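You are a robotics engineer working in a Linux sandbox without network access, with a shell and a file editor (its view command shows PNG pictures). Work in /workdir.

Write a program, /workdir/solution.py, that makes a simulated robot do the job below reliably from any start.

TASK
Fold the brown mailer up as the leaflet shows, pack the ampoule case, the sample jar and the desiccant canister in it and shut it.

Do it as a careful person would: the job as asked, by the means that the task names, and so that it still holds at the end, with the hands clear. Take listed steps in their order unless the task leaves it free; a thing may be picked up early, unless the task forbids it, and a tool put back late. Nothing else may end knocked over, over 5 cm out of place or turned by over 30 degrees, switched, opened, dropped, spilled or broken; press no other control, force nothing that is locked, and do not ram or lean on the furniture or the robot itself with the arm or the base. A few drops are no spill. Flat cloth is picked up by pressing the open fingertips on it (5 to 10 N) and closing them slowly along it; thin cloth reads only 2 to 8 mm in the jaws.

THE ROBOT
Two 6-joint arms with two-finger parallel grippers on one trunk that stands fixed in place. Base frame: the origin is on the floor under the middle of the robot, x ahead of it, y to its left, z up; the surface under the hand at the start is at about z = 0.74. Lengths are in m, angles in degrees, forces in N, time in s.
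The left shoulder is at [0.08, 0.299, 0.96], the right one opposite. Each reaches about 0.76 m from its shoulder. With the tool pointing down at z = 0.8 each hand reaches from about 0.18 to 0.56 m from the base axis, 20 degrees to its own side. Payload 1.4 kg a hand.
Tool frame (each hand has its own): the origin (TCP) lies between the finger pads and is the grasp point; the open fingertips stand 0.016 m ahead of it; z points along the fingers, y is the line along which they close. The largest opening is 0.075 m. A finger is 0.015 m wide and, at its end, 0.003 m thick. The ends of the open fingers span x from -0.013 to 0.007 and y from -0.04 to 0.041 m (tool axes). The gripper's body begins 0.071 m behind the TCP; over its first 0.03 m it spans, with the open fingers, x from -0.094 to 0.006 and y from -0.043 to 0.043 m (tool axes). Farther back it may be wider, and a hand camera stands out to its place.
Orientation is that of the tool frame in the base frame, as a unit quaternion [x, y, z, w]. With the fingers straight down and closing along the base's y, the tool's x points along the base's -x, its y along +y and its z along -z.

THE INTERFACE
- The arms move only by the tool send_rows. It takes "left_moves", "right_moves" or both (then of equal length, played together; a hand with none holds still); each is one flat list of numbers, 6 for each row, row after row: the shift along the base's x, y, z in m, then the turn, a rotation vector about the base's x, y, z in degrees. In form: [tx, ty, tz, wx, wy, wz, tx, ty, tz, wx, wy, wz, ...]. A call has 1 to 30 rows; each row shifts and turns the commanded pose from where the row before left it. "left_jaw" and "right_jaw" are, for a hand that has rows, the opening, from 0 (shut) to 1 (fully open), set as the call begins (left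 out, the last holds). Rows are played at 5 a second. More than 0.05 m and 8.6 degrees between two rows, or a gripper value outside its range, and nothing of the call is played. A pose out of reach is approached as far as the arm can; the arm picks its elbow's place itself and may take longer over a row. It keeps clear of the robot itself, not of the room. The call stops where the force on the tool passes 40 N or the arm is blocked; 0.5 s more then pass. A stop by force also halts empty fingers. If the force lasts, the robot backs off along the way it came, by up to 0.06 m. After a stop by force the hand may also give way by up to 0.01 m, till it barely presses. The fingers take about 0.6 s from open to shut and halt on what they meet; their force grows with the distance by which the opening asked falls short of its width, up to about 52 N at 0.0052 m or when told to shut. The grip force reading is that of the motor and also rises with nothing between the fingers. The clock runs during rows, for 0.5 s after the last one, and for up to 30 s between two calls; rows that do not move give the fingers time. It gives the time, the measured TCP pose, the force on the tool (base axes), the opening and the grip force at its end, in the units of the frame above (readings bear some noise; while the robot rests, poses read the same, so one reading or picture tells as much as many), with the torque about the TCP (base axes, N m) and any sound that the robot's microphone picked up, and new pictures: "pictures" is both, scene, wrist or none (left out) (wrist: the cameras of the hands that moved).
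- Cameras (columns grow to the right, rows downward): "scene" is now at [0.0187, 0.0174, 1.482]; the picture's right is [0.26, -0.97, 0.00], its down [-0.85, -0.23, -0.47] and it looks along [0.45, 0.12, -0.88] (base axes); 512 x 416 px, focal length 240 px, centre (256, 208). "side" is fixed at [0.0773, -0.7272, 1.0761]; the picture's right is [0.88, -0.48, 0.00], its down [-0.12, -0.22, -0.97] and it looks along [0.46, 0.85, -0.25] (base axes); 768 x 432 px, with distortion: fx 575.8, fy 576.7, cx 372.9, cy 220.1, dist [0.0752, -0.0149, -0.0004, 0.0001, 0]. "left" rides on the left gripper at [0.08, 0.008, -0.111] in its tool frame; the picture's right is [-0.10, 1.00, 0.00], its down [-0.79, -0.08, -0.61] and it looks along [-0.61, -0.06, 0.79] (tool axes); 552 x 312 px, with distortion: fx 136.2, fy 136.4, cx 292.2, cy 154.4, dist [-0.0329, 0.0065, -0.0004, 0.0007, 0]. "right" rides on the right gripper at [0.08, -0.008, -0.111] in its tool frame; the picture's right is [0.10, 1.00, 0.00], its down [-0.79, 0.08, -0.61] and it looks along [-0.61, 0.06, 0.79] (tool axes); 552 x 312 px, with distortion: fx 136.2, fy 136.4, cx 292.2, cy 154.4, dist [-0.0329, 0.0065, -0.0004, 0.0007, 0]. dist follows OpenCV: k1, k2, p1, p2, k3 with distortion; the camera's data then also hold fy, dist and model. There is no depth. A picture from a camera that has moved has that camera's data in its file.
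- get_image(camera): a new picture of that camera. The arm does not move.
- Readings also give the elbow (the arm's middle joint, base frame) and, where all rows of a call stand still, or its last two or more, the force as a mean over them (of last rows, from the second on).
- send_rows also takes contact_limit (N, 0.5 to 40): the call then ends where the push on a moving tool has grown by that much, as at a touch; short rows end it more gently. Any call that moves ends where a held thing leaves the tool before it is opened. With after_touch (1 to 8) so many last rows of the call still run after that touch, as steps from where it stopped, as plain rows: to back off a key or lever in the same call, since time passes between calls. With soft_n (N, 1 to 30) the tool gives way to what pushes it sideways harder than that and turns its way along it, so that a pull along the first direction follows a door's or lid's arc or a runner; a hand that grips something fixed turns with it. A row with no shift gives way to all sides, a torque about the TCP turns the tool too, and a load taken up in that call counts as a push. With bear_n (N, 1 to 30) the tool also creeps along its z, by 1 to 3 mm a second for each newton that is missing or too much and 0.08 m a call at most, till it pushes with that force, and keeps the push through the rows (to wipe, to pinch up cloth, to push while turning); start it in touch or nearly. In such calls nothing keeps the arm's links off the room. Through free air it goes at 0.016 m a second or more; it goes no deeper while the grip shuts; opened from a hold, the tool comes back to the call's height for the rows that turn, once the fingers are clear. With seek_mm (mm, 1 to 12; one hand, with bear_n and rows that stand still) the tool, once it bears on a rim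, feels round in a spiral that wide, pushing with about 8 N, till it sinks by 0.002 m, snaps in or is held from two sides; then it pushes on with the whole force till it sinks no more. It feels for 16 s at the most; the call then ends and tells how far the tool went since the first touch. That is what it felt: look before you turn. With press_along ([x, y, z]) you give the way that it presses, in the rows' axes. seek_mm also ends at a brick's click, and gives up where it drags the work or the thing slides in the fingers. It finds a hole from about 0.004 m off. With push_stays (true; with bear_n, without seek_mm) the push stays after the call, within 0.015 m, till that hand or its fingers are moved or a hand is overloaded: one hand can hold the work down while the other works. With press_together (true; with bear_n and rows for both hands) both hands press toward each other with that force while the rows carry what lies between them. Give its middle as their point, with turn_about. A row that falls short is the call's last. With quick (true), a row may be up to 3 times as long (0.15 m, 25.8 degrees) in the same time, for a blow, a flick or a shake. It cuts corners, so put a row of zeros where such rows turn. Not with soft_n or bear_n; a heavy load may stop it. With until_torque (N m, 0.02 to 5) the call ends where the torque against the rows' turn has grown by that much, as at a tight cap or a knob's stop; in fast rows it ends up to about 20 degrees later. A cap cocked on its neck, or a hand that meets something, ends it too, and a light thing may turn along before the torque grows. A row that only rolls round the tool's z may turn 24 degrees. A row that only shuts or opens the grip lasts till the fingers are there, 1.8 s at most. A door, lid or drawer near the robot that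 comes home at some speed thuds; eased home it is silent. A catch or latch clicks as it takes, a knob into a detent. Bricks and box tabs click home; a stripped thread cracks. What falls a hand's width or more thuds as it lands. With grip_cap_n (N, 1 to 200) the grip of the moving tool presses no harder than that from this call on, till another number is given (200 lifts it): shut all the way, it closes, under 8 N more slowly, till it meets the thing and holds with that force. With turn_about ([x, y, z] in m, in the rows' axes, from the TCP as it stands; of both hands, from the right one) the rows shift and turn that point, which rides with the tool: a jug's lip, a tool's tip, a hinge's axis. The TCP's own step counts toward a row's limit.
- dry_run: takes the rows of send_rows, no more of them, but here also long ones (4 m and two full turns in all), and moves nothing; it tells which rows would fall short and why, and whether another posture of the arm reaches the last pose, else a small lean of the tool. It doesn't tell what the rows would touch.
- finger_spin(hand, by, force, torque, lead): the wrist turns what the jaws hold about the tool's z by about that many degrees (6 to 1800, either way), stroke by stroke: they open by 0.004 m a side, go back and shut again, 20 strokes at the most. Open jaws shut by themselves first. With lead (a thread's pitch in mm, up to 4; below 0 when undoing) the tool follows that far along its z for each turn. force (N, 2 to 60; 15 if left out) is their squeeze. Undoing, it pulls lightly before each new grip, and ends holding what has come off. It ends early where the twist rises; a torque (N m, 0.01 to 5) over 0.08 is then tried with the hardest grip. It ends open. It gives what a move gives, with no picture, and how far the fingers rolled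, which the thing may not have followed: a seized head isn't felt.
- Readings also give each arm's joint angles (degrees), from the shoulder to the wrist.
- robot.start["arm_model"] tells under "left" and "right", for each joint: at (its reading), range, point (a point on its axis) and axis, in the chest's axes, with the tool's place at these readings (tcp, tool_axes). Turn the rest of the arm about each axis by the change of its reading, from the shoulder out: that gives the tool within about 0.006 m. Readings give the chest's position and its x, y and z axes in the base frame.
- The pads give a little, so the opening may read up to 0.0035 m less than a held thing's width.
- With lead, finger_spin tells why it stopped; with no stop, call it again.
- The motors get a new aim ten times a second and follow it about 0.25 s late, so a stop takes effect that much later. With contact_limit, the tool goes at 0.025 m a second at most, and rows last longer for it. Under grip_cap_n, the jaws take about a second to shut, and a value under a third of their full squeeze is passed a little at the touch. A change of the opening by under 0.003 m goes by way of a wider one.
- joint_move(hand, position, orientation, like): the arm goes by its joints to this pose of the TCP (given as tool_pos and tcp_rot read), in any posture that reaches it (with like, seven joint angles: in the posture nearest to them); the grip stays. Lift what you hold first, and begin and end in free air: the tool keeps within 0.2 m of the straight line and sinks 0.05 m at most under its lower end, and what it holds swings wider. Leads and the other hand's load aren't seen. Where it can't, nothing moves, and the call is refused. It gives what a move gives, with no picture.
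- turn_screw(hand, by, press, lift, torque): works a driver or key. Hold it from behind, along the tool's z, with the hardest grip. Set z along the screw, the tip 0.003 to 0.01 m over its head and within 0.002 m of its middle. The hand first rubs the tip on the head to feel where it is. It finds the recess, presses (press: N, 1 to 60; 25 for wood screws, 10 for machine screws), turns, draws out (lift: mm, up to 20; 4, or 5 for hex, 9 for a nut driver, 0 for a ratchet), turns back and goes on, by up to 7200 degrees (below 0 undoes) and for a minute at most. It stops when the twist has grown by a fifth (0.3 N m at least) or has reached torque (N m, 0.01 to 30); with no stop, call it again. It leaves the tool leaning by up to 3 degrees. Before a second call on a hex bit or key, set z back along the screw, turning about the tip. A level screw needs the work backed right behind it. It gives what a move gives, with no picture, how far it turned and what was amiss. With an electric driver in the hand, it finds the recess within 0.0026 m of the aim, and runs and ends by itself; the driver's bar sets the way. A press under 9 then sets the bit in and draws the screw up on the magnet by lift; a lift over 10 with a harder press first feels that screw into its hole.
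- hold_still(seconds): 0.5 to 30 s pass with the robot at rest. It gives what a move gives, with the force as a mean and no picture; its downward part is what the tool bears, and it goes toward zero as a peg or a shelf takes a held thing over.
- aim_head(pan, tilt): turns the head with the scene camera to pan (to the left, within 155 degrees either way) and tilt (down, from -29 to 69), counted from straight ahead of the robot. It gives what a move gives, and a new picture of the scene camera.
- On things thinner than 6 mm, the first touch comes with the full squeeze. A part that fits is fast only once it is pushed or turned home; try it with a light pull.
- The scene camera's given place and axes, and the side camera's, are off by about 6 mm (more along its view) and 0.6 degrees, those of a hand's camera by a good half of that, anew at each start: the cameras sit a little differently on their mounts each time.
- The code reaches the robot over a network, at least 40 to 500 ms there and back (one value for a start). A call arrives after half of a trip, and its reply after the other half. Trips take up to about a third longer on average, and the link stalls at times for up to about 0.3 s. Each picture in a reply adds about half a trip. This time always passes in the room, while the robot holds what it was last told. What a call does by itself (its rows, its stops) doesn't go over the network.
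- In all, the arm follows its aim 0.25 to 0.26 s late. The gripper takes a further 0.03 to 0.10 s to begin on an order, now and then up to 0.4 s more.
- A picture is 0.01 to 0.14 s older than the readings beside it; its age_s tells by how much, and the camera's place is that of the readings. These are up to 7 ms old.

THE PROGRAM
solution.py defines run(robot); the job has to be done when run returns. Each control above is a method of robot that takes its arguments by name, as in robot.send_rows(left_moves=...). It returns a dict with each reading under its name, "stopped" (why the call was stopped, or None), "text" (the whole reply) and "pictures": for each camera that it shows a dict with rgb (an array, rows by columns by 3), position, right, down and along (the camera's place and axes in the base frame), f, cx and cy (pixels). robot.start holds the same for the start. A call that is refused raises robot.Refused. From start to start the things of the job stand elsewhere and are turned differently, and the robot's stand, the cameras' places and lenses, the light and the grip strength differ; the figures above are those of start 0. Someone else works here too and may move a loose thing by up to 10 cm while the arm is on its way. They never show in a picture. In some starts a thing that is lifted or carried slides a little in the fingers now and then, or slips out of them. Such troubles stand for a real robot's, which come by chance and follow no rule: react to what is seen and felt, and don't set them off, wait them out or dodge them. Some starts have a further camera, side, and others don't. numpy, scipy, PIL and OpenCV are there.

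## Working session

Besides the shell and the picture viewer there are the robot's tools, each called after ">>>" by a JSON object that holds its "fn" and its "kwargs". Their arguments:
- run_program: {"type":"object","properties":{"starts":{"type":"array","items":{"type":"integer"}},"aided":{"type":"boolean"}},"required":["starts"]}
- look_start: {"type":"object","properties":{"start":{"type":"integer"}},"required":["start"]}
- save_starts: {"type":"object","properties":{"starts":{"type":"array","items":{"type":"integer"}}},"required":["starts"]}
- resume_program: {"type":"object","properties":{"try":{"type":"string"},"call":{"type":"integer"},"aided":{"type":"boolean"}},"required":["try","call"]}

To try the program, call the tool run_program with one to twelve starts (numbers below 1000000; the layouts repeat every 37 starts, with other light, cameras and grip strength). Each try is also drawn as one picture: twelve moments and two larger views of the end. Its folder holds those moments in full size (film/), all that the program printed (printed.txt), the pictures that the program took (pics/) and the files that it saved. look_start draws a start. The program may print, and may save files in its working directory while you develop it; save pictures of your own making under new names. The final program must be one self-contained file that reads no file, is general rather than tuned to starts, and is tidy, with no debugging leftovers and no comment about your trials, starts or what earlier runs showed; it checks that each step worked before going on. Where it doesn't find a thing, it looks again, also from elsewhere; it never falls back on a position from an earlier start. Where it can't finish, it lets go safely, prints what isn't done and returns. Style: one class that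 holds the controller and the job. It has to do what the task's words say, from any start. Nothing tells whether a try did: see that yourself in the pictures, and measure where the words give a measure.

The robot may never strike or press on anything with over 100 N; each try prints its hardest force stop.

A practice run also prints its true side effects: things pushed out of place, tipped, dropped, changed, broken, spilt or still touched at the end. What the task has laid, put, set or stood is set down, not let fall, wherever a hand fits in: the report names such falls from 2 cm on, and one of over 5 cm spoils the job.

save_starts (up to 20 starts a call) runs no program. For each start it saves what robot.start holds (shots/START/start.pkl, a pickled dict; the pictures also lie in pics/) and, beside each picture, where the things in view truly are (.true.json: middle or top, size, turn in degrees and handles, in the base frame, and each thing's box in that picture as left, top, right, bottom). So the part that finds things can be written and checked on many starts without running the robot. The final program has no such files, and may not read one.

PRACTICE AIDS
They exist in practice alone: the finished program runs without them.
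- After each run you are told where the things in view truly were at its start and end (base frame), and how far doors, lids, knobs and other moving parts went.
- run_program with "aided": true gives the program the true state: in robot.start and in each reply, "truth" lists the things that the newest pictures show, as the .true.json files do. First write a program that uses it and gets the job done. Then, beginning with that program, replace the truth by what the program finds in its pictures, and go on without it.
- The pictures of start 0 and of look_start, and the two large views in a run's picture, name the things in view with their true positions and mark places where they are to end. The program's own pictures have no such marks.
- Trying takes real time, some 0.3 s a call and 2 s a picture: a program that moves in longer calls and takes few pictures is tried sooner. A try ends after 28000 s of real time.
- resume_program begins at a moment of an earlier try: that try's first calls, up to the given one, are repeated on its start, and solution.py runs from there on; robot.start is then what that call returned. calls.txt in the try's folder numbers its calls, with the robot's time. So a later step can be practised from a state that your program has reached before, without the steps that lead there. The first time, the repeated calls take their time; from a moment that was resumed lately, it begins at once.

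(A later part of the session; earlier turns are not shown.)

```bash
cd /workdir; sed -n 230,445p steps.py
```

```text
        a=P.bend(h,name,a,20,spot,R,stride=33); R=attitude(90+35*s,25,30*s)
    else:
        R=attitude(90,25,52*s)
        P.go(h,[((175*s,0,60),R),((165*s,112,45),R)],jaw=0); P.go(h,[((140*s,112,24),R),((116*s,112,18),R)],20,tag='beside')
        P.go(h,[((118*s,85,20),R,(0,-1,0)),P.behind(name,0,spot,R,1.5)],20,tag='round'); a=0
    a=P.bend(h,name,a,goal,spot,R,stride=40)
    P.now=P.robot.hold_still(seconds=6)
    P.go(h,[P.behind(name,b,spot,R,max(0,(b-90)/35)) for b in(130,105,80,65)],15,tag='back'); p=P.behind(name,65,spot,R)[0]
    P.go(h,[(p+(40*s,0,20),R)],25)
    P.assume(name,0.58*a,6)
def ears(P,h):
    s=-SIDE[h]; o=OTHER[h]; R=attitude(90,22,-s*15)
    hop(P,h,(175*s,-90,80),attitude(90+20*s,25,6*s),80,jaw=0)
    hop(P,o,(-42*s,0,70),R,100,jaw=0); P.go(o,[((-42*s,-5,14),R),((-42*s,-29,13),R)],20)
    P.go(o,[((-42*s,-29,6),R),((-42*s,-29,6),R,(0,0,-17))],10,tag='hold'); P.cheat()
    ear(P,h,'front'); P.cheat(); ear(P,h,'back')
def unpress(P,o):
    t=inv(P.box())@P.aim[o][0]; p,R=t[:3,3],t[:3,:3]; P.go(o,[(p,R),(p+(0,0,8),R),(p+(0,25,15),R),(p+(0,25,95),R)])
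def tilt(P,h,top=52):
    s=-SIDE[h]; th=P.crease('front')
    G=lambda a:pose(apply(P.frame('front',front=a),(18*s,-88,1.5)),rot((90-a,0,0))@attitude(90+90*s,4))
    g=G(th); a=pose((0,-6,45))@g; hop(P,h,a[:3,3],a[:3,:3],85,jaw=34)
    P.go(h,[W(g)],15); P.go(h,[W(g)],jaw=0,rest=1,tag='grasp')
    g=G(88); T=lambda a:about(np.array([93.3*s,0,1.5]),(0,s*a,0))@g
    P.go(h,[W(g)]+[W(T(a)) for a in np.linspace(0,top,5)[1:]],20,tag='tilt',rest=8)
    P.go(h,[W(T(a)) for a in np.linspace(top,0,5)[1:]],20,tag='down')
    P.go(h,[W(g)],jaw=30,rest=1); P.go(h,[W(pose((0,0,50))@g)],tag='off')
def hop(P,h,p,R,z=None,jaw=None,**o):
    """up to z, over by the joints, down"""
    t=P.aim[h][0]; g=P.at(p,R)[0]
    up=lambda m:pose((m[0,3],m[1,3],max(m[2,3],TABLE+z)),m[:3,:3])
    if t[2,3]<TABLE+z-1: P.move({h:[(up(t),np.zeros(3))]},45)
    P.travel(h,up(g),jaw,**(o if p[2]>=z else {}))
    if p[2]<z: P.go(h,[(p,R)],45,**o)
def tilt(P,h,which,top=55):
    s=-SIDE[h]; t=1 if which=='back' else -1; name=h+' '+which+' ear'; th=P.crease(which)
    G=lambda a:pose(apply(P.frame(name,**{which:a,name:90}),(s*(120 if t>0 else 116),t*82,1.5)),rot((t*(a-90),0,0))@attitude(90,28 if t>0 else 15))
    g=G(th); a=pose((0,0,48))@g; hop(P,h,a[:3,3],a[:3,:3],85,jaw=34)
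    P.go(h,[W(g)],15); P.go(h,[W(g)],jaw=0,rest=1,tag='grasp')
    g=G(93); T=lambda a:about(np.array([93.3*s,0,1.5]),(0,s*a,0))@g
    P.go(h,[W(T(a),(0,0,-2)) for a in np.linspace(0,top,5)[1:]],20,tag='tilt',rest=8)
    g=G(90); P.go(h,[W(T(a),(0,0,-1)) for a in np.linspace(top,0,5)[1:]],20,tag='down')
    P.go(h,[W(g)],jaw=24,rest=1); P.go(h,[W(pose((0,0,50))@g)],tag='off')
def span(P,h,outer,rim,inner,lean,gap=None,rho=40,f=2.8,pitch=15,hug=0):
    """upper fingertip on the inner panel; gap so that the lower one lies on the outer wall"""
    s=-SIDE[h]; ch={h+' outer':outer,h+' rim':rim,h+' inner':inner}
    Fi,Fo=P.frame(h+' inner',**ch),P.frame(h+' outer',**ch); pi=apply(Fi,(s*(158+rho),0,0))
    R=attitude(90,pitch,s*lean); y=np.array([-s*cosd(lean),0,sind(lean)])
    if gap is None: gap=apply(inv(Fo),pi)[2]/(y@Fo[:3,2])
    return (pi-y*gap/2,R,f*Fi[:3,2]+hug*Fo[:3,2]),gap
def roll3(P,h,o):
    s=-SIDE[h]; a0=P.crease(h+' outer'); H=hinge_at((93.3*s,0,1.5),(s,0,0)); L=attitude(90,15,35*s)
    p=around(H,a0-12,114,L,4); hop(P,h,p[0]+(22*s,0,25),L,85,jaw=0)
    P.go(h,[(p[0]+(22*s,0,0),L),p]+[around(H,a,r,L,4,1.3) for a,r in((a0,110),(45,107),(65,104),(80,104),(90,104))],step=25,tag='up',braced=o)
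    for gap in(20,40,55): P.go(h,[span(P,h,90,10,5,38,gap+3,f=2)[0]],jaw=gap,step=15,braced=o)
    S=lambda *a,**k:span(P,h,*a,**k)[0]
    P.go(h,[S(90,a,12,42,56) for a in(20,35,50)],step=15,tag='50',braced=o)
    P.go(h,[S(75,76,11,45,55),S(55,104,10,50,55)],step=10,tag='wiggle',braced=o,rest=8); P.snap(h)
    P.go(h,[S(70,75,5,48,55,f=1),S(90,60,8,38,55,f=1.5,hug=2)],step=10,tag='in',braced=o)
    P.go(h,[S(90,82,12,29,55,hug=3)],step=10,tag='flat',braced=o); P.snap(h)
    for inner,lean in((30,25),(50,18),(65,11),(78,5),(88,0)):
        w,g=span(P,h,90,90,inner,lean,hug=3,f=3); P.go(h,[w],jaw=g,step=10,tag='roll%d'%inner,braced=o)
        if inner in(65,): P.snap(h)
    P.go(h,[w[:2]],jaw=0,rest=5,grip_cap_n=10,tag='squeeze'); P.snap(h)
    P.go(h,[w[:2]],jaw=30,rest=3,grip_cap_n=200,tag='let'); P.snap(h)
    return w
def roll3(P,h,o):
    s=-SIDE[h]; a0=P.crease(h+' outer'); H=hinge_at((93.3*s,0,1.5),(s,0,0)); L=attitude(90,15,35*s)
    p=around(H,a0-12,114,L,4); hop(P,h,p[0]+(22*s,0,25),L,85,jaw=0)
    P.go(h,[(p[0]+(22*s,0,0),L),p]+[around(H,a,r,L,4,1.3) for a,r in((a0,110),(45,107),(65,106),(80,106),(90,106))],step=25,tag='up',braced=o)
    for gap in(28,56): P.go(h,[span(P,h,90,10,5,38,gap+3,f=2,rho=42)[0]],jaw=gap,step=15,braced=o)
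    S=lambda *a,**k:span(P,h,*a,rho=44,**k)[0]
    P.go(h,[S(90,a,12,42,57) for a in(20,35,50)]+[S(90,66,12,34,56,hug=1),S(90,82,12,24,56,hug=2)],step=15,tag='flat',braced=o)
    for inner,lean in((28,15),(48,8)):
        w,g=span(P,h,90,96,inner,lean,hug=2,f=3,rho=47); P.go(h,[w],jaw=g,step=10,tag='roll%d'%inner,braced=o)
    R=attitude(90,12); w=lambda g,z,f=(0,0,0):((s*(94.8-g/2),0,z),R,f)
    P.go(h,[w(36,12,(-2*s,0,-2)),w(36,6,(-2*s,0,-2))],jaw=36,step=8,tag='deep',braced=o); P.snap(h)
    P.go(h,[w(28,6,(0,0,-2))],step=8,tag='shift',braced=o); still(P,h,0,7); P.note('squeeze',P.gap(h),P.where(h)); n=P.now.get('heard','').count('click')
    P.go(h,[w(10,8)],step=8,tag='mid'); n+=P.now.get('heard','').count('click'); still(P,h,30,3); n+=P.now.get('heard','').count('click')
    return n
def still(P,h,gap,rows=4,**o):
    hs=[h] if isinstance(h,str) else h
    P.now=P.robot.send_rows(**{k:v for h in hs for k,v in((h+'_moves',[0.]*6*rows),(h+'_jaw',gap/75))},**o)
    if P.now['stopped']: P.say('STILL STOP',P.now['stopped']); [P.restart(h) for h in HANDS]
def rim_press(P,h,f=20,u=88.5):
    s=-SIDE[h]; R=attitude(90,12,8*s); hop(P,h,(u*s,0,80),R,85,jaw=0)
    P.go(h,[((u*s,0,66),R)],10,tag='over'); P.go(h,[((u*s,0,63),R),((u*s,0,63),R,(0,0,-f))],10,tag='rim',rest=2)
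    P.go(h,[((u*s,0,63),R),((u*s,0,85),R)],tag='off')
def both(P,f,step=20,jaw=None,**o): return P.move({h:[P.at(*w) for w in f(h,-SIDE[h])] for h in HANDS},step,None if jaw is None else {h:jaw for h in HANDS},**o)
def wing_grip(P,h,a,e=22,r=64):
    s=-SIDE[h]; return P.frame(h+' wing',**{h+' wing':a})@pose((s*(82+e),112.2+r,1.5),np.array([[0,0,-s],[-1,0,0],[0,s,0]]))
def wings(P,a0=24,top=110,a2=20):
    G=lambda h,a,**k:wing_grip(P,h,a,**k); n=P.frame('lid')[:3,2]
    for h in HANDS: hop(P,h,G(h,0,e=72)[:3,3]-3*n,G(h,a0)[:3,:3],130,jaw=44)
    both(P,lambda h,s:[(G(h,0,e=24)[:3,3]-3*n,G(h,a0)[:3,:3])],15,tag='in'); P.snap('right')
    both(P,lambda h,s:[W(G(h,a0))],4,jaw=0,rest=2,tag='grasp')
    both(P,lambda h,s:[W(G(h,a)) for a in np.linspace(a0,top if s>0 else 50,6)[1:]],rest=8,tag='fold'); P.snap('scene',half=(80,55))
    both(P,lambda h,s:[W(G(h,a)) for a in np.linspace(50,top,5)[::-s]],rest=8,tag='fold2')
    both(P,lambda h,s:[W(G(h,a)) for a in((80,55) if s<0 else (55,55))],tag='back')
    both(P,lambda h,s:[W(G(h,55)),W(G(h,55)),W(G(h,55,e=65))],jaw=30,tag='off')
    def V(h,a,gap,e=34,f=0):
        F=P.frame(h+' wing',**{h+' wing':a}); up=P.frame(h+' wing',**{h+' wing':a2})[:3,2]
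        return apply(F,(-SIDE[h]*(82+e),176,0))-up*gap/2,G(h,a2)[:3,:3],f*F[:3,2]
    both(P,lambda h,s:[(V(h,50,47)[0]+(45*s,0,0)+15*n,G(h,30)[:3,:3]),(V(h,50,47)[0]+(30*s,0,0),G(h,a2)[:3,:3])],jaw=47,tag='out')
    both(P,lambda h,s:[V(h,a,47,f=f) for a,f in((50,0),(70,2),(90,3),(110,3),(125,2))],12,tag='push'); P.snap('right')
    both(P,lambda h,s:[V(h,148,29)],6,jaw=29,tag='148')
    both(P,lambda h,s:[V(h,160,24)],6); still(P,HANDS,0,18,grip_cap_n=15); P.note('pinch',P.gap('left'),P.gap('right')); P.snap('right')
    both(P,lambda h,s:[V(h,125,47)],6,jaw=47,grip_cap_n=200,tag='open')
    both(P,lambda h,s:[V(h,100,47),(V(h,90,47)[0]+(45*s,0,0),G(h,a2)[:3,:3])],15,tag='off')
    for h in HANDS: P.assume(h+' wing',95,5)
def hold_rim(P,o,f=27):
    s=-SIDE[o]; R=attitude(90,10,24*s); hop(P,o,(90*s,-10,85),R,110,jaw=0)
    P.go(o,[((90*s,-10,68),R)],10); P.go(o,[((90*s,-10,64),R),((90*s,-10,64),R,(0,0,-f))],10,tag='hold')
def lower_lid(P,h):
    s=-SIDE[h]; o=OTHER[h]; a=P.crease('lid'); lean=lambda a:np.interp(a,(-10,70),(75,35))
    def B(a,f=0,spot=(58*s,238)):
        F=P.frame('tuck',lid=a); R=attitude(90,10,s*lean(a)); return apply(F,(*spot,-P.standoff('tuck',spot,F[:3,:3].T@R))),R,f/2*F[:3,2]
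    p,R,_=B(a-8); hop(P,h,p+(45*s,0,0),R,130,jaw=0); P.go(h,[(p,R)],20,tag='behind')
    P.go(h,[B(b,f) for b,f in((a,1),(a/2,2),(0,2.5),(20,3),(40,3))],20,tag='lid40',braced=o); P.snap(h)
    P.go(h,[B(b,f) for b,f in((60,3),(75,3),(88,4))],15,tag='lid88',braced=o,rest=10); P.snap(h)
    P.go(h,[B(b,f) for b,f in((70,1),(50,0),(30,0))]+[(B(30)[0]+(50*s,0,10),B(30)[1])],20,tag='off',pictures='both'); P.assume('lid',48,5)
def fold_tuck(P,h,top=112):
    s=-SIDE[h]; o=OTHER[h]; a=P.crease('lid')
    G=lambda lid,t,d=28:P.frame('tuck',lid=lid,tuck=t)@pose((25*s,216.8+d,1.5),rot((0,0,-25*s))@np.array([[s,0,0],[0,0,-1],[0,s,0]]))
    g=G(a,0,75); hop(P,h,g[:3,3],g[:3,:3],170,jaw=50)
    P.go(h,[W(G(a,0))],15,tag='in'); P.go(h,[W(G(a,0))],jaw=0,rest=2,tag='grasp')
    P.go(h,[W(G(a+t*(-18-a),t*top)) for t in np.linspace(0,1,8)[1:]],15,tag='fold',braced=o,rest=5); P.snap(half=(160,110),at=(0,0,90))
    P.go(h,[W(G(-18+t*48,top+t*(60-top))) for t in np.linspace(0,1,5)[1:]],15,tag='back',braced=o)
    P.go(h,[W(G(30,60))]*2+[W(G(30,60,75))],jaw=40,tag='off'); P.assume('lid',30,8); P.assume('tuck',58,5)
def shut(P,h):
    s=-SIDE[h]; o=OTHER[h]; a=P.crease('lid'); t=P.crease('tuck')
    def V(lid,tuck,lean,gap,d=28,f=0,down=0):
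        F=P.frame('tuck',lid=lid,tuck=tuck); Q=rot((lean,0,0)); R=Q@attitude(90+90*s,25)
        return apply(F,(15*s,216.8+d,0))+Q[:,1]*gap/2,R,f*F[:3,2]+down*P.frame('lid',lid=lid)[:3,2]
    p,R,_=V(a,t,-5,44); hop(P,h,p+(0,0,30),R,190,jaw=44)
    P.go(h,[V(a,t,-5,44),V(a,t+12,-3,44,f=2),V(38,88,5,44,f=3,down=1)],10,tag='88',braced=o); P.snap(h)
    P.go(h,[V(50,112,18,31,down=2)],6,jaw=31,tag='112',braced=o); P.snap(h)
    P.go(h,[V(60,112,27,31,down=2),V(69,110,32,31,down=2)],6,tag='enter',braced=o); P.snap(h); P.snap(half=(160,110))
    Q=rot((25,0,0)); R=Q@attitude(90+90*s,25)
    T=lambda lid,f:(apply(P.frame('lid',lid=lid),(15*s,194,-3))-Q[:,1]*25,R,f*P.frame('lid',lid=lid)[:3,2])
    P.go(h,[T(69,2)],6,jaw=50,tag='open',braced=o)
    P.go(h,[T(80,4),T(90,5),T(90,10)],6,tag='press',braced=o,rest=25); P.snap(h)
    P.go(h,[T(90,0),(T(90,0)[0]+(0,0,60),R)],15,tag='off'); P.assume('lid',88,3); P.assume('tuck',88,3)
def roll4(P,h,o):
    s=-SIDE[h]; a0=P.crease(h+' outer'); H=hinge_at((93.3*s,0,1.5),(s,0,0)); L=attitude(90,15,35*s)
    p=around(H,a0-12,114,L,4); hop(P,h,p[0]+(22*s,0,25),L,85,jaw=0)
    P.go(h,[(p[0]+(22*s,0,0),L),p]+[around(H,a,r,L,4,1.3) for a,r in((a0,110),(45,107),(65,106),(80,106),(90,106))],step=25,tag='up',braced=o)
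    for gap in(28,56): P.go(h,[span(P,h,90,10,5,38,gap+3,f=2,rho=42)[0]],jaw=gap,step=15,braced=o)
    S=lambda *a,**k:span(P,h,*a,rho=44,**k)[0]
    P.go(h,[S(90,a,12,42,57) for a in(20,35,50)]+[S(90,66,12,34,56,hug=1),S(90,82,12,24,56,hug=2)],step=15,tag='flat',braced=o)
    for inner,lean in((28,15),(48,8)):
        w,g=span(P,h,90,96,inner,lean,hug=2,f=3,rho=47); P.go(h,[w],jaw=g,step=10,tag='roll%d'%inner,braced=o)
def clicks(P): return (P.now.get('heard') or '').count('click')
def lock(P,h,o,G=12,D=24,X=4,z=12):
    s=-SIDE[h]; R=attitude(90,12); w=lambda g,z,f=(0,0,0):((s*(94.8-g/2),0,z),R,f); n=0
    P.go(h,[w(36,z+3,(-2*s,0,-2)),w(30,z,(0,0,-2))],jaw=36,step=8,tag='deep',braced=o)
    for k in range(3):
        still(P,h,0,8,grip_cap_n=G); P.note('squeeze',P.gap(h),P.where(h),P.now[o+'_force']); n+=clicks(P)
        if n>=2: break
        P.go(h,[w(10,z),w(10,4,(X*s,0,-D/2)),w(10,4,(X*s,0,-D))],step=8,tag='drag',rest=3); n+=clicks(P)
        P.go(h,[w(10,P.where(h)[2])],step=8,tag='ease')
        if n>=2: break
        still(P,h,14,3); P.go(h,[w(14,z+3)],step=8,tag='again'); G+=4; D+=3
    still(P,h,30,3,grip_cap_n=200); P.note('open',n)
    return n
def lock(P,h,o,G=9,D=16,X=5,z=10,C=26):
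    s=-SIDE[h]; R=attitude(90,12); w=lambda g,z,f=(0,0,0):((s*(94.8-g/2),0,z),R,f); n=0
    P.go(h,[w(36,z+3,(-2*s,0,-2)),w(26,z,(0,0,-2))],jaw=36,step=8,tag='deep',braced=o)
    for k in range(3):
        still(P,h,0,8,grip_cap_n=C); P.note('squeeze',P.gap(h),P.where(h),P.now[o+'_force']); n+=clicks(P)
        if n>=2: break
        P.go(h,[w(10,z),w(10,z),w(10,4,(X*s,0,-D/2)),w(10,4,(X*s,0,-D))],step=8,tag='drag',rest=3,grip_cap_n=G); n+=clicks(P); P.say(P.now[h+'_force'],P.now[h+'_finger_force'])
        P.go(h,[w(10,P.where(h)[2])],step=8,tag='ease')
        if n>=2: break
        still(P,h,14,3); P.go(h,[w(14,z+3)],step=8,tag='again'); G+=3; D+=2
    still(P,h,30,3,grip_cap_n=200); P.note('open',n)
    return n
def fold_tuck(P,h,top=104,end=-20,yaw=38):
    s=-SIDE[h]; o=OTHER[h]; a=P.crease('lid')
    G=lambda lid,t,d=28:P.frame('tuck',lid=lid,tuck=t)@pose((28*s,216.8+d,1.5),rot((0,0,-yaw*s))@np.array([[s,0,0],[0,0,-1],[0,s,0]]))
    g=G(a,0,75); hop(P,h,g[:3,3],g[:3,:3],170,jaw=50)
    P.go(h,[W(G(a,0))],15,tag='in'); still(P,h,0,3)
    P.go(h,[W(G(a+t*(end-a),t*top)) for t in np.linspace(0,1,8)[1:]],15,tag='fold',braced=o,rest=5); P.snap(half=(160,110),at=(0,0,90))
    P.go(h,[W(G(end+t*(10-end),top+t*(56-top))) for t in np.linspace(0,1,5)[1:]],15,tag='back',braced=o)
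    still(P,h,50,2); P.go(h,[W(G(14,54,75))],tag='off',pictures='both'); P.assume('lid',20,8); P.assume('tuck',56,5)

def shut(P,h,d=35,u=10):
    s=-SIDE[h]; o=OTHER[h]; a=P.crease('lid'); t=P.crease('tuck'); A=lambda lean:rot((lean,0,0))@attitude(90+90*s,32)
    def V(lid,tuck,lean,gap,extra=None,down=0):
        F=P.frame('tuck',lid=lid,tuck=tuck); p=apply(F,(u*s,216.8+d,0)); L=P.frame('lid',lid=lid); n=apply(L,(u*s,112.2,1.5))-p; n/=norm(n)
        f=0 if extra is None else 177*np.clip((tuck-50)/50,0,1)/d/(n@F[:3,2])+extra
        return p+rot((lean,0,0))[:,1]*gap/2,A(lean),f*n+down*L[:3,2]
    def felt(gap):
        T=inv(P.box())@P.tip(h); y=T[:3,1]*np.sign(T[1,1]); p=(T[:3,3]-y*gap/2-apply(P.frame('lid'),(0,112.2,1.5)))[1:]
        tk=np.degrees(np.arccos(np.clip((p@p-104.6**2-d*d)/(2*104.6*d),-1,1)))+atand(1.5,d)
        return round(atand(-p[0],p[1])-atand(d*sind(tk),104.6+d*cosd(tk))),round(tk)
    p,R,_=V(a,t,8,56); hop(P,h,p+(0,0,14),R,175,jaw=56); P.go(h,[(p+(0,0,12),R)],tag='over')
    P.go(h,[V(a,t,8,56),V(a+3,70,8,56,0.5),V(a+6,88,8,56,0.5)],8,tag='88',braced=o); P.say(felt(56))
    P.go(h,[V(a+9,100,8,56,0.5),V(38,112,8,56,1)],8,tag='112',braced=o); P.say(felt(56)); P.snap(h)
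    P.go(h,[V(40,112,8,44,1)],6,jaw=44,tag='44',braced=o); still(P,h,0,7,grip_cap_n=8); g=P.gap(h) if not P.mock else 40; P.note('grip',g,felt(g)); P.snap(h)
    P.go(h,[V(45,114,12,g),V(55,114,22,g,down=1),V(68,114,34,g,down=2)],8,tag='enter',braced=o); P.say(felt(g)); P.snap(h); P.snap(half=(160,110))
    T=lambda lid,lean,gap,f,r=104.6-d:(apply(P.frame('lid',lid=lid),(u*s,112.2+r,0))-rot((lean,0,0))[:,1]*gap/2,A(lean),f*P.frame('lid',lid=lid)[:3,2])
    P.go(h,[T(70,28,g+6,3)],8,jaw=g+6,grip_cap_n=200,tag='loose',braced=o)
    P.go(h,[T(74,16,g+6,3.5),T(80,6,g+6,4)],8,tag='80',braced=o); P.snap(h)
    P.go(h,[T(90,-3,g+6,5),T(90,-3,g+6,10)],6,tag='press',braced=o,rest=20); P.snap(h)
    P.go(h,[T(90,-3,g+6,0),(T(90,-3,g+6,0)[0]+(0,0,60),A(0))],15,tag='off'); P.assume('lid',88,3); P.assume('tuck',88,3)

def roll4(P,h,o):
    s=-SIDE[h]; a0=P.crease(h+' outer'); H=hinge_at((93.3*s,0,1.5),(s,0,0)); L=attitude(90,15,35*s)
    p=around(H,a0-12,112,L,4); hop(P,h,p[0]+(24*s,0,25),L,85,jaw=0)
    P.go(h,[(p[0]+(24*s,0,0),L),p]+[around(H,a,r,L,4,1.3) for a,r in((a0,108),(45,104),(65,101),(80,98),(88,96))],step=25,tag='up',braced=o)
    for gap in(19,38,56): P.go(h,[span(P,h,88,4,2,38,gap+6*(gap<50),f=1.5,rho=32)[0]],jaw=gap,step=15,braced=o)
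    S=lambda *a,**k:span(P,h,*a,**k)[0]
    P.go(h,[S(90,a,12,42,57,rho=r) for a,r in((20,36),(35,39),(50,42))]+[S(90,66,12,34,56,hug=1,rho=43),S(90,82,12,24,56,hug=2,rho=44)],step=15,tag='flat',braced=o)
    for inner,lean in((28,15),(48,8)):
        w,g=span(P,h,90,96,inner,lean,hug=2,f=3,rho=47); P.go(h,[w],jaw=g,step=10,tag='roll%d'%inner,braced=o)
```

```bash
cd /workdir; sed -n 330,356p core.py; cat mock.py kin.py geo.py tr.py col.py exp.py expA.py
```

```text
    def shoot(self, camera):
        """A picture, with the joint readings that go with it."""
        picture = self.now['pictures'].get(camera) or self.robot.get_image(camera=camera)['pictures'][camera]
        rgb = picture['rgb'].astype(np.float32)
        return dict(picture, name=camera, brown=gaussian_filter(rgb[..., 0] - rgb[..., 1], 0.6),
                    light=gaussian_filter(rgb.mean(2), 0.6),
                    angles=inverse(camera, self.read(camera))[0] if camera in HANDS else None)

    def camera(self, picture, x=None):
        x, name = self.x if x is None else x, picture['name']
        if name not in HANDS:
            return self.stated(picture) @ nudge(x[HEAD]) @ nudge(x[SHOT])
        return (self.tool(name, picture['angles'], x) @ TIP @ nudge(x[SHOT]) @ inv(TIP)
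                @ self.mount[name] @ nudge(x[ARM[name]][18:]))

    def twists(self, frame_of, x, parts):
        """How a frame moves with each number of the estimate."""
        out, back = np.zeros((6, len(x))), inv(frame_of(x))
        for i in np.r_[parts]:
            step = frame_of(x + 0.01 * np.eye(len(x))[i]) @ back
            out[:, i] = 100 * np.r_[step[:3, 3], step[2, 1], step[0, 2], step[1, 0]]
        return out

    @staticmethod
    def edge_motion(picture, camera, points, along, outward):
        """Pixels of edge points, the edge's normals there, and how a twist moves them along these."""
        back = inv(camera)
import sys,pickle,numpy as np,kin,core
from dev import *
from geo import start
from tr import truth
def clear(S,frames):
    o={}
    for k,(n,v) in enumerate(PANELS.items()):
        Q=apply(inv(frames[k]),S[:,:3]); P=np.array(v[3],float); E=np.roll(P,-1,0)-P
        d=Q[:,None,:2]-P; t=np.clip((d*E).sum(2)/(E*E).sum(1),0,1); e=norm(d-t[...,None]*E,axis=2).min(1)
        c=np.clip(np.round((Q[:,:2]+(225,120))*2),0,(899,799)).astype(int); e[CHART[c[:,1],c[:,0]]==k]=0
        o[short(n)]=(np.hypot(e,Q[:,2]-1.5)-1.5-S[:,3]).min()
    return o
def body(h,tip,gap):
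    M=tip@inv(TIP); M=M.copy(); M[:3,3]/=1e3; S,q,m=kin.body(h,M,gap/1e3); return S,q,m
class Rob:
    mock=True
    def __init__(s,st): s.start=st
    def __getattr__(s,n): return lambda **k:s.start
class Mock:
    t=0; card=False
    def move(s,paths,step=35,jaws=None,rest=0,tag=None,**o):
        s.g=getattr(s,'g',None) or {h:Packer.gap(s,h) for h in HANDS}; s.g.update(jaws or {}); w={}
        R={h:s.route(h,p,step) for h,p in paths.items()}; n=max(map(len,R.values())); s.t+=0.2*(n+rest)+0.8
        def lo(k,v): w[k]=min(w.get(k,1e9),v)
        for i in range(n):
            for h in R: s.aim[h]=R[h][min(i,len(R[h])-1)]
            B={h:body(h,s.aim[h][0],s.g[h]) for h in HANDS}; lo('arms',kin.dist(B['left'][0],B['right'][0])*1e3)
            s.cm=getattr(s,'cm',{h:s.sent[h] for h in HANDS})
            for h in R:
                s.cm[h]=s.command(h,*s.aim[h])
                if o.get('braced'): b=o['braced']; s.cm[b]=s.command(b,s.aim[b][0],s.aim[b][1]-s.aim[h][1]*(.5,.5,0))
            lo('cmd',kin.dist(*[body(h,s.cm[h]@TIP,s.g[h])[0] for h in HANDS])*1e3)
            for h in R:
                S,q,m=B[h]; qc,mc=inverse(h,s.cm[h]); lo(h[0]+'reach',min(m*1e3,mc)); lo(h[0]+'lim',np.minimum(qc-LOWEST,HIGHEST-qc).min()+12); lo(h[0]+'plate',kin.plate(S)*1e3)
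                S=S*1e3; far=norm(S[:,:3]-s.aim[h][0][:3,3],axis=1)>75; lo(h[0]+'table',(S[far,2]-S[far,3]-740).min()+10)
                if s.card:
                    for k,v in clear(S,panel_frames(s.box(),s.x[CREASES])).items():
                        if v<4: lo(h[0]+':'+k,v)
        t=' '.join('%s=%.0f'%kv for kv in w.items() if kv[1]<(45 if kv[0]=='arms' else 20))
        if t: print(tag or [(h[0],s.where(h).round()) for h in R],t)
    def note(s,*a): pass
    def effort(s,h): return s.aim[h][1]@s.box()[:3,:3]
    def tip(s,h): return s.aim[h][0] if h in s.aim else Packer.tip(s,h)
if __name__=='__main__':
    import exp
    if exp.STATE: st=pickle.load(open(exp.STATE,'rb'))['last']; st['pictures']=start(0)['pictures']
    else: st=start(int(sys.argv[1])); st['truth']=list(truth(int(sys.argv[1])).values())
    class MD(Mock,getattr(exp,'Exp',Dev)): pass
    P=MD(Rob(st),exp.STATE); exp.main(P); print('time',round(P.t))
import numpy as np
from scipy.spatial.transform import Rotation as Rot
from scipy.spatial.distance import cdist
LO=np.array([-148,-88,2,-88,2,-118.]);HI=np.array([173,118,175,88,178,118.])
SG={'left':1,'right':-1}
L1=0.264;L2=np.hypot(0.245,0.06);A2=np.degrees(np.arctan2(0.06,0.245))
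def ik(h,M):
    """joint angles (deg) and skeleton; reach margin in m"""
    sg=SG[h];R=M[:3,:3];W=M[:3,3]-0.1664*R[:,2]-0.044*R[:,0]
    b=np.array([0.06,0.3*sg,0.96]);d=W-b;az=np.arctan2(d[1],d[0])
    er=np.array([np.cos(az),np.sin(az),0]);n=np.array([-er[1],er[0],0]);ez=np.array([0,0,1.])
    z=R[:,2];dl=z-n*(z@n);dl/=np.linalg.norm(dl);up=np.cross(dl,n)
    q5=90+sg*np.degrees(np.arcsin(z@n));J4=W-0.074*dl;J2=b+0.02*er
    r,hh=(J4-J2)@er,(J4-J2)[2];D=np.hypot(r,hh);margin=L1+L2-D;D=min(D,L1+L2-1e-6)
    e1=np.arctan2(hh,r)+np.arccos(np.clip((L1*L1+D*D-L2*L2)/(2*L1*D),-1,1))
    J3=J2+L1*(np.cos(e1)*er+np.sin(e1)*ez);f=J4-J3;e2=np.degrees(np.arctan2(f[2],f@er))
    q2=90-np.degrees(e1);q3=90+A2-e2-q2;q4=-np.degrees(np.arctan2(dl[2],dl@er))-q2-(q3-90)
    q4=(q4+180)%360-180
    q6=-sg*np.degrees(np.arctan2(np.cross(-up,R[:,0])@z,-up@R[:,0]))
    return np.array([-sg*np.degrees(az),q2,q3,q4,q5,q6]),margin,(J2,J3,J4,W,up,n)
def fk(h,q):
    sg=SG[h]
    P=np.array([[0.06,0.3*sg,0.92],[0.08,0.3*sg,0.96],[0.08,0.3*sg,1.224],[0.325,0.3*sg,1.284],[0.399,0.3*sg,1.284],[0.399,0.3*sg,1.284]])
    A=np.array([[0,0,-sg],[0,1,0],[0,1,0],[0,1,0],[0,0,sg],[-sg,0,0.]])
    M=np.eye(4);pts=[];ax=[]
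    for p,a,t in zip(P,A,np.radians(np.array(q)-[0,0,90,0,90,0])):
        pts.append(M[:3,:3]@p+M[:3,3]);ax.append(M[:3,:3]@a)
        S=np.eye(4);S[:3,:3]=Rot.from_rotvec(a*t).as_matrix();S[:3,3]=p-S[:3,:3]@p;M=M@S
    E=np.array([[0,0,1,0.5654],[0,1,0,0.3*sg],[-1,0,0,1.24],[0,0,0,1]])
    return M@E,np.array(pts),np.array(ax)
def seg(a,b,r,n): return [np.r_[a+(b-a)*t,r] for t in np.linspace(0,1,n)]
def hand(h,gap):
    S=[];v=np.array
    for sg in(1,-1):
        for z,t,x in((0.014,.003,-.006),(0.005,.004,-.013),(-0.005,.006,-.021),(-.017,.01,-.029),(-.03,.015,-.037),(-.045,.02,-.048),(-.06,.02,-.085)):
            S+=seg(v([0.006-t/2,sg*(gap/2+t/2),z]),v([x+t/2,sg*(gap/2+t/2),z]),t/2,int((0.006-x)/0.012)+2)
    for y in np.linspace(-.031,.031,5): S+=seg(v([-.006,y,-.083]),v([-.082,y,-.083]),.013,6)
    S+=seg(v([-.044,0,-.11]),v([-.044,0,-.185]),.031,5)+seg(v([-.083,0,-.1]),v([-.083,0,-.115]),.014,2)
    S+=seg(v([-.01,0,-.125]),v([.07,.008*SG[h],-.122]),.006,7)+[np.r_[.088,.008*SG[h],-.121,.018]]
    return v(S)
def body(h,M,gap=0):
    q,m,(J2,J3,J4,W,up,n)=ik(h,M);S=hand(h,gap);S[:,:3]=S[:,:3]@M[:3,:3].T+M[:3,3]
    A=seg(W+0.04*up,W+0.062*up,.032,2)+seg(J4-0.012*n,J4+0.012*n,.033,2)+seg(J4+0.04*up,W+0.05*up,.022,2)+seg(J3+(J4-J3)*.15,J4,.038,8)+seg(J2,J3,.042,7)
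    return np.vstack([S,A]),q,m
def dist(A,B): return (cdist(A[:,:3],B[:,:3])-A[:,3,None]-B[None,:,3]).min()
def plate(S):
    S=S[:-7];d=np.maximum(np.abs(S[:,:3]-[0.045,0,0.817])-[0.122,0.425,0.03],0)
    return (np.linalg.norm(d,axis=1)-S[:,3]).min()
import numpy as np,cv2,pickle
def proj(c,P):
    P=np.asarray(P,float)-np.asarray(c['position'])
    x=P@np.asarray(c['right']);y=P@np.asarray(c['down']);z=P@np.asarray(c['along'])
    z=np.where(z>1e-4,z,1e-4)
    a,b=x/z,y/z
    if 'dist' in c:
        k1,k2,p1,p2,k3=c['dist'];r=a*a+b*b
        s=1+k1*r+k2*r*r+k3*r**3
        a,b=a*s+2*p1*a*b+p2*(r+2*a*a),b*s+p1*(r+2*b*b)+2*p2*a*b
    return np.stack([c['f']*a+c['cx'],c.get('fy',c['f'])*b+c['cy']],-1)
def top(c,xr,yr,res,z=0.74):
    X,Y=np.meshgrid(np.arange(xr[1],xr[0],-res),np.arange(yr[1],yr[0],-res),indexing='ij')
    uv=proj(c,np.stack([X,Y,np.full_like(X,z)],-1)).astype(np.float32)
    return cv2.remap(np.ascontiguousarray(c['rgb'][...,::-1]),uv[...,0],uv[...,1],cv2.INTER_CUBIC)
def start(s): return pickle.load(open(f'shots/{s}/start.pkl','rb'))
import json,glob,pickle,numpy as np
def truth(s):
    T={}
    for f in glob.glob(f'shots/{s}/pics/*.true.json'):
        for t in json.load(open(f))['things']:
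            T.setdefault(t['name'],t)
    return T
from geo import *; from tr import truth; import core; from core import *
np.set_printoptions(precision=2,suppress=True,linewidth=200)
def feat(rgb): l=np.log(rgb.astype(float)+4); return np.stack([l[...,0]-l[...,1],l[...,1]-l[...,2],l[...,1]],-1)
out={}
for s in range(37):
    st=start(s); t=truth(s); m=t['brown mailer']; B=pose(np.array(m['centre'])*1e3,rot((0,0,m['yaw'])))
    for cam in('scene','left','right'):
        c=st['pictures'][cam]; F=feat(cv2.GaussianBlur(c['rgb'],(3,3),0.7))
        def at(P):
            uv=np.round(proj(c,np.asarray(P)/1e3)).astype(int); ok=(uv[:,0]>=0)&(uv[:,1]>=0)&(uv[:,0]<F.shape[1])&(uv[:,1]<F.shape[0]); return F[uv[ok,1],uv[ok,0]]
        g=np.mgrid[250:700:10,-330:400:10].reshape(2,-1).T; f=at(np.c_[g,740+0*g[:,0]]); f=f[f[:,2]>3.9]
        green=f[f[:,0]<np.percentile(f[:,0],10)+0.08]; bench=np.median(green,0)
        g=np.mgrid[-80:80:8,-100:250:8].reshape(2,-1).T; f=at(apply(B,np.c_[g,0*g[:,0]])); f=f[(f[:,0]>bench[0]+.3)]
        o=out.setdefault(cam,{}); o.setdefault('bench',[]).append(bench)
        if len(f)>30: o.setdefault('card',[]).append(np.median(f,0)-bench)
        for n in('sample jar','desiccant canister','ampoule case'):
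            if n in t:
                f=at([np.r_[t[n]['centre'][:2],t[n]['foot_top_z'][1]]*1e3])
                if len(f): o.setdefault(n,[]).append(f[0]-bench)
        f=at([(300,720,740),(500,750,740)]) 
        if len(f) and cam=='left': o.setdefault('wall',[]).append(f[0]-bench)
for cam,o in out.items():
    for k,v in o.items(): v=np.array(v); print(cam,k,len(v),*[np.percentile(v[:,i],(0,15,50,85,100)) for i in range(3)])
from steps import *
STATE=None
def main(P):
    P.strict=False; r=P.robot
    def both(l,rr,**o):
        for h,g in(('right',rr),('left',l)): P.travel(h,pose(g[:3],attitude(*g[3:])),jaw=75,**o)
    both((250,280,960,-10,20),(250,-280,960,10,20))
    P.now=r.aim_head(pan=0,tilt=60); r.get_image(camera='left'); r.get_image(camera='right')
    both((300,130,960,45,20),(300,-130,960,-45,20))
    r.get_image(camera='scene'); r.get_image(camera='left'); r.get_image(camera='right')
from dev import *
STATE='/workdir/st/a0.pkl'
U=30
A=lambda lean,pitch=0,head=0:attitude(180+head,pitch,lean)
def lift(P,h,hinge,r,R,top,push,grip):
    hinge=hinge@pose((3,-1.5,0)); out=lambda d,z,f=0,dn=0:(apply(hinge,(r+d,z,0)),R,hinge[:3,:3]@(-f,-dn,0))
    for k in range(4):
        P.go(h,[out(7,14),out(6,4),out(6,0,0,1.5),out(2,0,0,1.5),out(-1,0,2,2),out(-1,0,grip,2)],jaw=0,step=10,tag='push',braced=OTHER[h])
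        P.go(h,[out(-1,1,grip,0)]+[around(hinge,a*top,r-1,R,0,push*min(1,a*3),grip) for a in (.12,.3,.55,.8,1)],braced=OTHER[h],tag='lift')
        a,rr=P.polar(h,hinge); P.say('   ',a,rr-r); ok=abs(rr-r)<12
        P.go(h,[around(hinge,a,rr,R,0,0,grip/2),around(hinge,a*.7,r-1,R,0,0,grip/2),around(hinge,a*.4,r-1,R,0,0,3),around(hinge,a*.3,r+2,R),out(12,25)] if ok else [around(hinge,a,r+13,R),out(12,30)],tag='off',braced=OTHER[h])
        if ok or P.mock: return
def press(P,h,p,R,f=18,z=3):
    z+=3*norm(R[:2,2]); P.go(h,[((*p,40),R),((*p,12),R),((*p,z),R),((*p,z),R,(0,0,-f))],step=25,jaw=0,tag='press')
def release(P,h,to,R=None):
    t=inv(P.box())@P.aim[h][0]; P.go(h,[(t[:3,3],t[:3,:3]),(t[:3,3]-30*t[:3,2],t[:3,:3])]+to,tag='free')
def main(P):
    Rr=A(55); Rl=A(-45)
    release(P,'right',[((U,280,50),A(0))])
    P.go('left',[((U,-72,70),A(-25))]); press(P,'left',(U,-72),A(-25),20)
    HF=hinge_at((U,-54,1.5),(0,-1,0)); HB=hinge_at((U,54,1.5),(0,1,0)); H0=hinge_at((U,-54,1.5),(0,1,0))
    lift(P,'right',hinge_at((U,112.2,1.5),(0,1,0)),155.8,A(0),50,1.2,9)
    under=[((U,284,14),Rr),((U,272,5),Rr),((U,250,6),Rr)]
    P.go('right',under,step=15,tag='under')
    P.go('right',[around(H0,a,r,Rr,4,.7) for a,r in((6,301),(15,294),(25,284),(35,277))],step=35,tag='up'); P.snap(half=(260,180),at=(0,60,100))
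    P.go('right',[around(H0,a,r,Rr,4,.7) for a,r in((45,273),(55,270),(68,268))],step=35,tag='up'); P.snap(half=(260,180),at=(0,60,100))
    P.go('right',[around(H0,a,r,Rr,4,0) for a,r in((55,272),(40,280),(26,292),(16,305),(10,340))],step=45,tag='down')
    release(P,'left',[((U,-130,40),Rl)])
    P.go('right',[((U,270,80),A(45)),((U,50,70),A(45))],pictures='wrist'); P.loosen(3,2); P.see('right',show=True)
    press(P,'right',(U,14),A(45))
    P.go('left',[((U,-122,14),Rl),((U,-112,6),Rl),around(HF,18,46,Rl,4)],step=15,tag='under')
    P.swing('left',HF,45,134,Rl,180)
    P.now=P.robot.hold_still(seconds=15); P.note('held')
    P.go('left',[around(HF,a,45,Rl,4,max(0,(a-80)/14)) for a in(110,90,70)]+[((U,-85,80),Rl)],braced='right',tag='back')
    release(P,'right',[((U,200,70),Rr),((U,290,60),Rr)])
    R=A(-3)
    P.go('left',[((U,-60,90),A(-20)),((U,-22,75),R)]); press(P,'left',(U,-22),R,15)
    P.save('a1')
    P.go('right',under,step=15,tag='under')
    P.go('right',[around(HB,a,r,Rr,4,1) for a,r in((8,195),(20,195),(35,197),(50,200),(65,200),(80,200),(92,198))],step=40,tag='up')
    P.go('right',[around(HB,a,r,Rr,4,0) for a,r in((75,198),(55,198),(35,198))]+[((U,228,60),Rr),((U,200,25),Rr),((U,150,14),Rr),((U,110,14),Rr),((U,92,16),Rr)],step=35,tag='in')
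    P.swing('right',HB,43,138,Rr,180)
    P.snap(half=(160,110),at=(0,30,80))
    P.now=P.robot.hold_still(seconds=15); P.note('held')
    P.go('right',[around(HB,a,43,Rr,4,max(0,(a-80)/12)) for a in(110,90,70,50)]+[((U,150,30),Rr),((U,280,50),Rr)],braced='left',tag='back')
    release(P,'left',[((U,-22,80),R)])
    P.save('a2')
    P.snap('scene',half=(80,55))
```

```bash
cd /workdir; ls runs/060_start36 runs/060_start36/pics | head -40; for r in 040 049 051; do echo == $r; cat runs/${r}_start36/out.txt | cut -c1-130; done
```

```text
runs/060_start36:
calls.txt
data.pkl
film
film.png
log.pkl
out.txt
pics
printed.txt
shots.png
solution.py

runs/060_start36/pics:
206_left.json
206_left.png
229_right.json
229_right.png
229_scene.json
229_scene.png
230_left.json
230_left.png
236_right.json
236_right.png
239_scene.json
239_scene.png
245_right.json
245_right.png
249_right.json
249_right.png
254_right.json
254_right.png
254_scene.json
254_scene.png
255_left.json
255_left.png
259_left.json
259_left.png
262_right.json
262_right.png
263_left.json
== 040
9 push R 31,269,1 e 1,-1,1 F 0,-9,-3 M=416,98,-179/0 
10 lift R 36,197,105 e 6,-18,-13 F -1,-2,1 back=-2 front=1 lid=4 M=416,98,-179/1 
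    52.22090593693673 -22.787411742672987
11 off R 31,282,28 e 1,-1,-2 F 0,0,1  
12 push R 32,270,0 e 2,0,0 F 0,-9,-2  
13 lift R 30,222,110 e 0,8,-9 F 1,-8,-2 back=5 front=0 lid=40 tuck=6 M=416,98,-179/0 
    45.72161685890191 -2.308286598125079
14 off R 32,286,24 e 2,3,-1 F 0,-1,1 back=0 lid=15 tuck=1 
16 up R 28,19,262 e -2,0,2 F -1,-2,0 back=14 front=50 lid=36 Rout=3 tuck=2 M=415,117,-179/50 
18 front set front=16 lid=14 Rout=0 tuck=1 M=415,98,-180/0
21 under L 33,-99,8 e 3,0,-4 F 1,-1,1 back=0 front=21 
22 bend 40 45 [ 32 -99] 2.7 front=44
23 bend 70 58 [ 31 -97] 5.3 front=56
24 bend 83 80 [ 31 -97] 5.3 front=78
25 bend 105 106 [ 31 -97] 3.9 front=103
26 bend 131 134 [ 32 -98] 1.6 front=132
27 crush L 32,-14,28 e 2,-1,-3 F 1,12,-19 front=147 Lfe=-27 lid=13 Rbe=1 Rfe=-27 Rout=1 M=415,96,-180/0 
28 held 163.3 [  32.  -102.5] front=160 Lfe=-77 Rfe=-77
29 back L 31,-88,79 e 1,-3,-1 F 0,1,0 front=96 Lfe=-44 Rfe=-44 
34 up R 30,52,198 e 0,1,-2 F 0,-1,0 back=61 front=94 lid=41 tuck=3 
35 in R 28,101,20 e -2,3,2 F 0,-2,0 back=35 lid=23 tuck=1 M=415,96,-179/0 
36 bend 50 49 [ 29 105] 3.5 back=48 lid=19
37 bend 74 65 [ 29 102] 5.1 back=65
38 bend 90 86 [ 29 100] 5.0 back=86 lid=16
39 bend 111 106 [29 99] 8.0 back=106 lid=-11 tuck=0
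40 bend 131 126 [ 29 100] 11.3 back=127 front=93 lid=-38 Rbe=0 Rout=0 tuck=-3
41 bend 132 134 [ 29 101] 10.7 back=135 Lbe=-1 lid=-48 Rbe=-1
42 crush R 30,14,31 e 0,4,-2 F 1,-16,-24 back=146 Lbe=-23 lid=-62 Rbe=-23 tuck=-2 M=415,97,-179/0 
43 held 161.5 [ 30.3 102.5] back=160 Lbe=-77 lid=-81 Rbe=-77 tuck=-1 M=415,97,-180/0
44 held 161.8 [ 30.6 102.7] back=161 M=414,97,-180/0
45 back R 34,288,57 e 4,-2,-3 F 0,1,1 back=91 lid=-46 Rbe=-44 
SAVED 040a2 call 46
carry 10 right [ 35.  -52.4  37.5]
50 None R 48,-46,86 e -6,4,6 F 0,0,0 g29.8 back=121 Lbe=-44 lid=-47 M=350,242,-177/0 out of reach right hand out of reach, approac
51 None R 48,-46,86 e -6,4,8 F 0,0,0 g29.8  out of reach right hand out of reach, approached as far as the arm can: row 1 (row 1: 
54 carry R 70,68,22 e 9,6,-16 F 3,5,12 back=92 lid=-44 M=347,276,173/0 
  box [392.7  64.7 -89.8]
carry 10 left [-35.  -52.4  37.5]
62 carry L -42,-41,37 e -1,-1,0 F 0,0,1 back=74 Lbe=-35 lid=-48 Rbe=-42 Rout=-2 M=335,261,179/37 
  box [406.7  72.2 -89.8]
  see right 343 15 370,55,-73
  see left 301 3 379,53,-70
  see scene 336 2 379,53,-70
SAVED 040b0 call 68
== 049
RESYNC left 21,-16,39
resync right -7,5,-6
carry 10 left [-62.  -52.3  37.5]
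52 grasp L -63,-53,38 e -1,-1,0 F 0,0,1 g2.6 front=92 Lbe=-44 M=415,98,-179/0 
53 carry L 59,-35,37 e -3,1,-1 F 1,-1,2 g2.6 back=89 M=407,74,-90/0 
  box [409.2  68.1 -90.1]
  see right 323 198 406,74,-89
  see left 327 160 409,74,-90
  see scene 330 273 409,74,-90
resync right 5,4,-2
resync left -1,-1,-1
SAVED 049b0 call 59
64 hold L -43,-32,7 e -1,-3,1 F 1,1,-19 back=88 front=85 M=403,74,-89/0 
66 beside R 92,-98,23 e 2,-7,0 F 0,1,-1 M=404,74,-89/0 
67 bend -10 -10 [119 -81] 1.9 front=86 Rfe=-3
68 bend 22 22 [115 -83] 2.2 Rfe=34
69 bend 62 58 [114 -84] 3.1 Rfe=62 M=404,74,-88/0
70 bend 98 108 [113 -83] 1.2 Rfe=105
71 bend 148 157 [113 -77] 1.0 Rfe=147
73 back R 113,-35,29 e 1,-5,0 F 0,1,0 front=83 Rfe=87 
76 beside R 118,109,20 e 2,-3,2 F -2,1,-1  
77 round R 133,69,20 e 10,-3,-6 F -3,-1,0 back=107 Rbe=-16 M=404,74,-89/0 
78 bend 40 27 [131  74] 3.8 back=98 Rbe=18 M=403,74,-89/0
79 bend 67 81 [135  77] 2.0 back=92 Rbe=79
80 bend 121 118 [124  83] 4.2 back=81 Rbe=120
81 bend 158 168 [115  85] 5.5 Rbe=172 M=404,74,-89/0
83 back R 113,23,26 e 3,-5,-1 F -3,2,-2 Rbe=102 
  see right 320 205 406,74,-88
  see left 275 186 406,74,-88
  see scene 342 301 406,74,-88
95 hold R 46,-37,5 e 4,-8,-1 F 0,1,-18 front=82 M=403,73,-89/0 
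97 beside L -91,-95,20 e -1,-2,-1 F 0,0,0  
98 bend -10 4 [-115  -84] 1.7 Lfe=6
99 bend 22 31 [-118  -82] 1.3 Lfe=31
100 bend 71 77 [-117  -83] 1.2 Lfe=72
101 bend 117 121 [-121  -77] 0.0 Lfe=113
102 bend 160 153 [-121  -77] 0.8 front=81 Lfe=148
103 bend 160 155 [-121  -78] 1.1 front=80
105 back L -113,-34,29 e -1,-2,-1 F 0,0,0 Lfe=88 
108 beside L -112,112,20 e 4,0,2 F -1,-1,1  
109 round L -127,80,22 e -4,2,-1 F 1,-2,1 back=87 Lbe=-11 
110 bend 40 48 [-122   73] 0.7 Lbe=42
111 bend 88 84 [-119   78] 1.1 Lbe=78
112 bend 124 128 [-117   82] 0.2 back=82 Lbe=118
113 bend 160 163 [-119   82] 0.5 back=75 Lbe=154
115 back L -111,33,34 e -1,2,4 F 0,0,1 Lbe=90 
  see right 283 198 407,72,-89
  see left 287 200 406,73,-89
  see scene 335 296 406,73,-89
SAVED 049b1 call 122
== 051
128 grasp R 92,30,36 e 2,-2,0 F 0,1,-1 g2.3 back=76 front=79 Lfe=89 Rbe=91 Rfe=88 M=404,73,-90/0 
129 tilt R 114,22,20 e 1,-1,1 F -2,1,-4 g2.3 back=91 Rbe=88 Rfe=87 Rout=55 M=412,38,-93/55 
130 down R 92,22,29 e 2,-2,0 F 0,1,-1 g2.3 back=90 Rbe=85 Rout=26 M=415,77,-96/0 
132 off R 93,21,77 e 3,-3,-3 F 0,0,1 g24.2 M=415,77,-95/0 
138 grasp L -90,-36,32 e 0,-3,-2 F 0,-1,1 g2.2 front=80 Lfe=90 M=415,78,-95/0 
139 tilt L -115,-28,19 e -2,-2,-1 F 1,0,-2 g2.2 front=92 Lfe=89 Lout=54 Lrim=1 M=421,117,-96/54 
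140 down L -92,-30,30 e -2,-2,0 F 0,0,-1 g2.2 front=90 Lfe=88 Lout=26 M=413,79,-97/0 
142 off L -91,-26,81 e -1,2,2 F 0,0,0 g24.0 back=89 
  see right 306 175 413,79,-97
  see left 352 199 414,79,-97
  see scene 326 268 414,79,-97
SAVED 051c1 call 146
resync right -2,-6,-1
153 up L -95,2,105 e 2,2,-1 F 1,0,0 Lfe=89 Linn=5 Lout=85 Lrim=6 
157 50 L -73,2,69 e 2,2,3 F 1,1,-4 g55.4 Lfe=90 Linn=14 Lout=90 Lrim=45 Rout=25 
158 wiggle L -95,0,41 e 4,0,2 F 0,0,-4 g55.1 Lfe=89 Linn=10 Lout=74 Lrim=91 
160 in L -72,0,61 e 1,0,-2 F 2,0,-2 g54.9 Lfe=90 Linn=4 Lout=90 Lrim=66 
161 flat L -69,0,44 e 2,0,-2 F 2,0,-3 g54.9 Linn=7 Lrim=89 
163 roll30 L -71,1,34 e 2,1,4 F 2,1,-5 g48.2 Linn=15 Lrim=100 
164 roll50 L -75,2,27 e 2,2,3 F 1,1,-4 g36.5 Linn=38 
165 roll65 L -80,2,24 e 2,2,3 F 0,1,-3 g26.4 Linn=54 Lrim=99 
167 roll78 L -82,2,25 e 4,2,6 F -1,1,-4 g20.3 Lbe=89 Lfe=89 Linn=63 Lout=89 Lrim=97 
168 roll88 L -82,1,26 e 7,1,6 F -2,1,-4 g19.7 Linn=65 Lrim=96 
169 squeeze L -82,1,26 e 7,1,7 F -2,2,-4 g20.5 Linn=66 
171 let L -82,1,25 e 7,1,5 F -1,2,-4 g30.5 Linn=60 
  see right 346 220 415,78,-97
  see left 302 135 415,78,-97
  see scene 335 290 415,78,-97
185 up R 97,1,109 e 0,1,3 F -2,0,1 Linn=41 Lout=39 Lrim=68 Rinn=5 Rout=83 Rrim=6 M=411,83,-97/0 
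189 50 R 71,-1,70 e -3,-1,5 F -1,0,-3 g55.2 Rbe=91 Rfe=90 Rinn=13 Rout=90 Rrim=45 
190 wiggle R 91,1,54 e -8,1,15 F -1,1,-6 g55.3 Lout=38 Rinn=9 Rrim=49 
192 in R 72,-1,63 e -1,-1,0 F -2,0,0 g55.0 Rinn=10 Rrim=58 
193 flat R 67,0,49 e -3,0,3 F -2,0,-3 g55.2 Rrim=80 
195 roll30 R 70,0,36 e -3,0,6 F -2,0,-4 g48.0 Rinn=13 Rrim=99 
196 roll50 R 74,1,30 e -3,1,6 F -1,0,-3 g35.3 Rinn=36 
197 roll65 R 78,1,25 e -3,1,4 F 0,0,-2 g27.3 Rinn=52 
199 roll78 R 81,1,26 e -5,1,6 F 0,1,-3 g20.0 Rbe=89 Rfe=89 Rinn=63 Rout=89 Rrim=97 
200 roll88 R 80,0,27 e -9,0,7 F 1,1,-2 g19.5 Rinn=64 Rrim=96 
201 squeeze R 80,1,27 e -9,1,8 F 1,1,-2 g19.7 Rinn=66 
203 let R 80,1,27 e -9,1,7 F 0,0,0 g30.0 Rinn=59 Rrim=94 out of reach right hand out of reach, approached as far as the arm can: r
SETBACK out of reach
```

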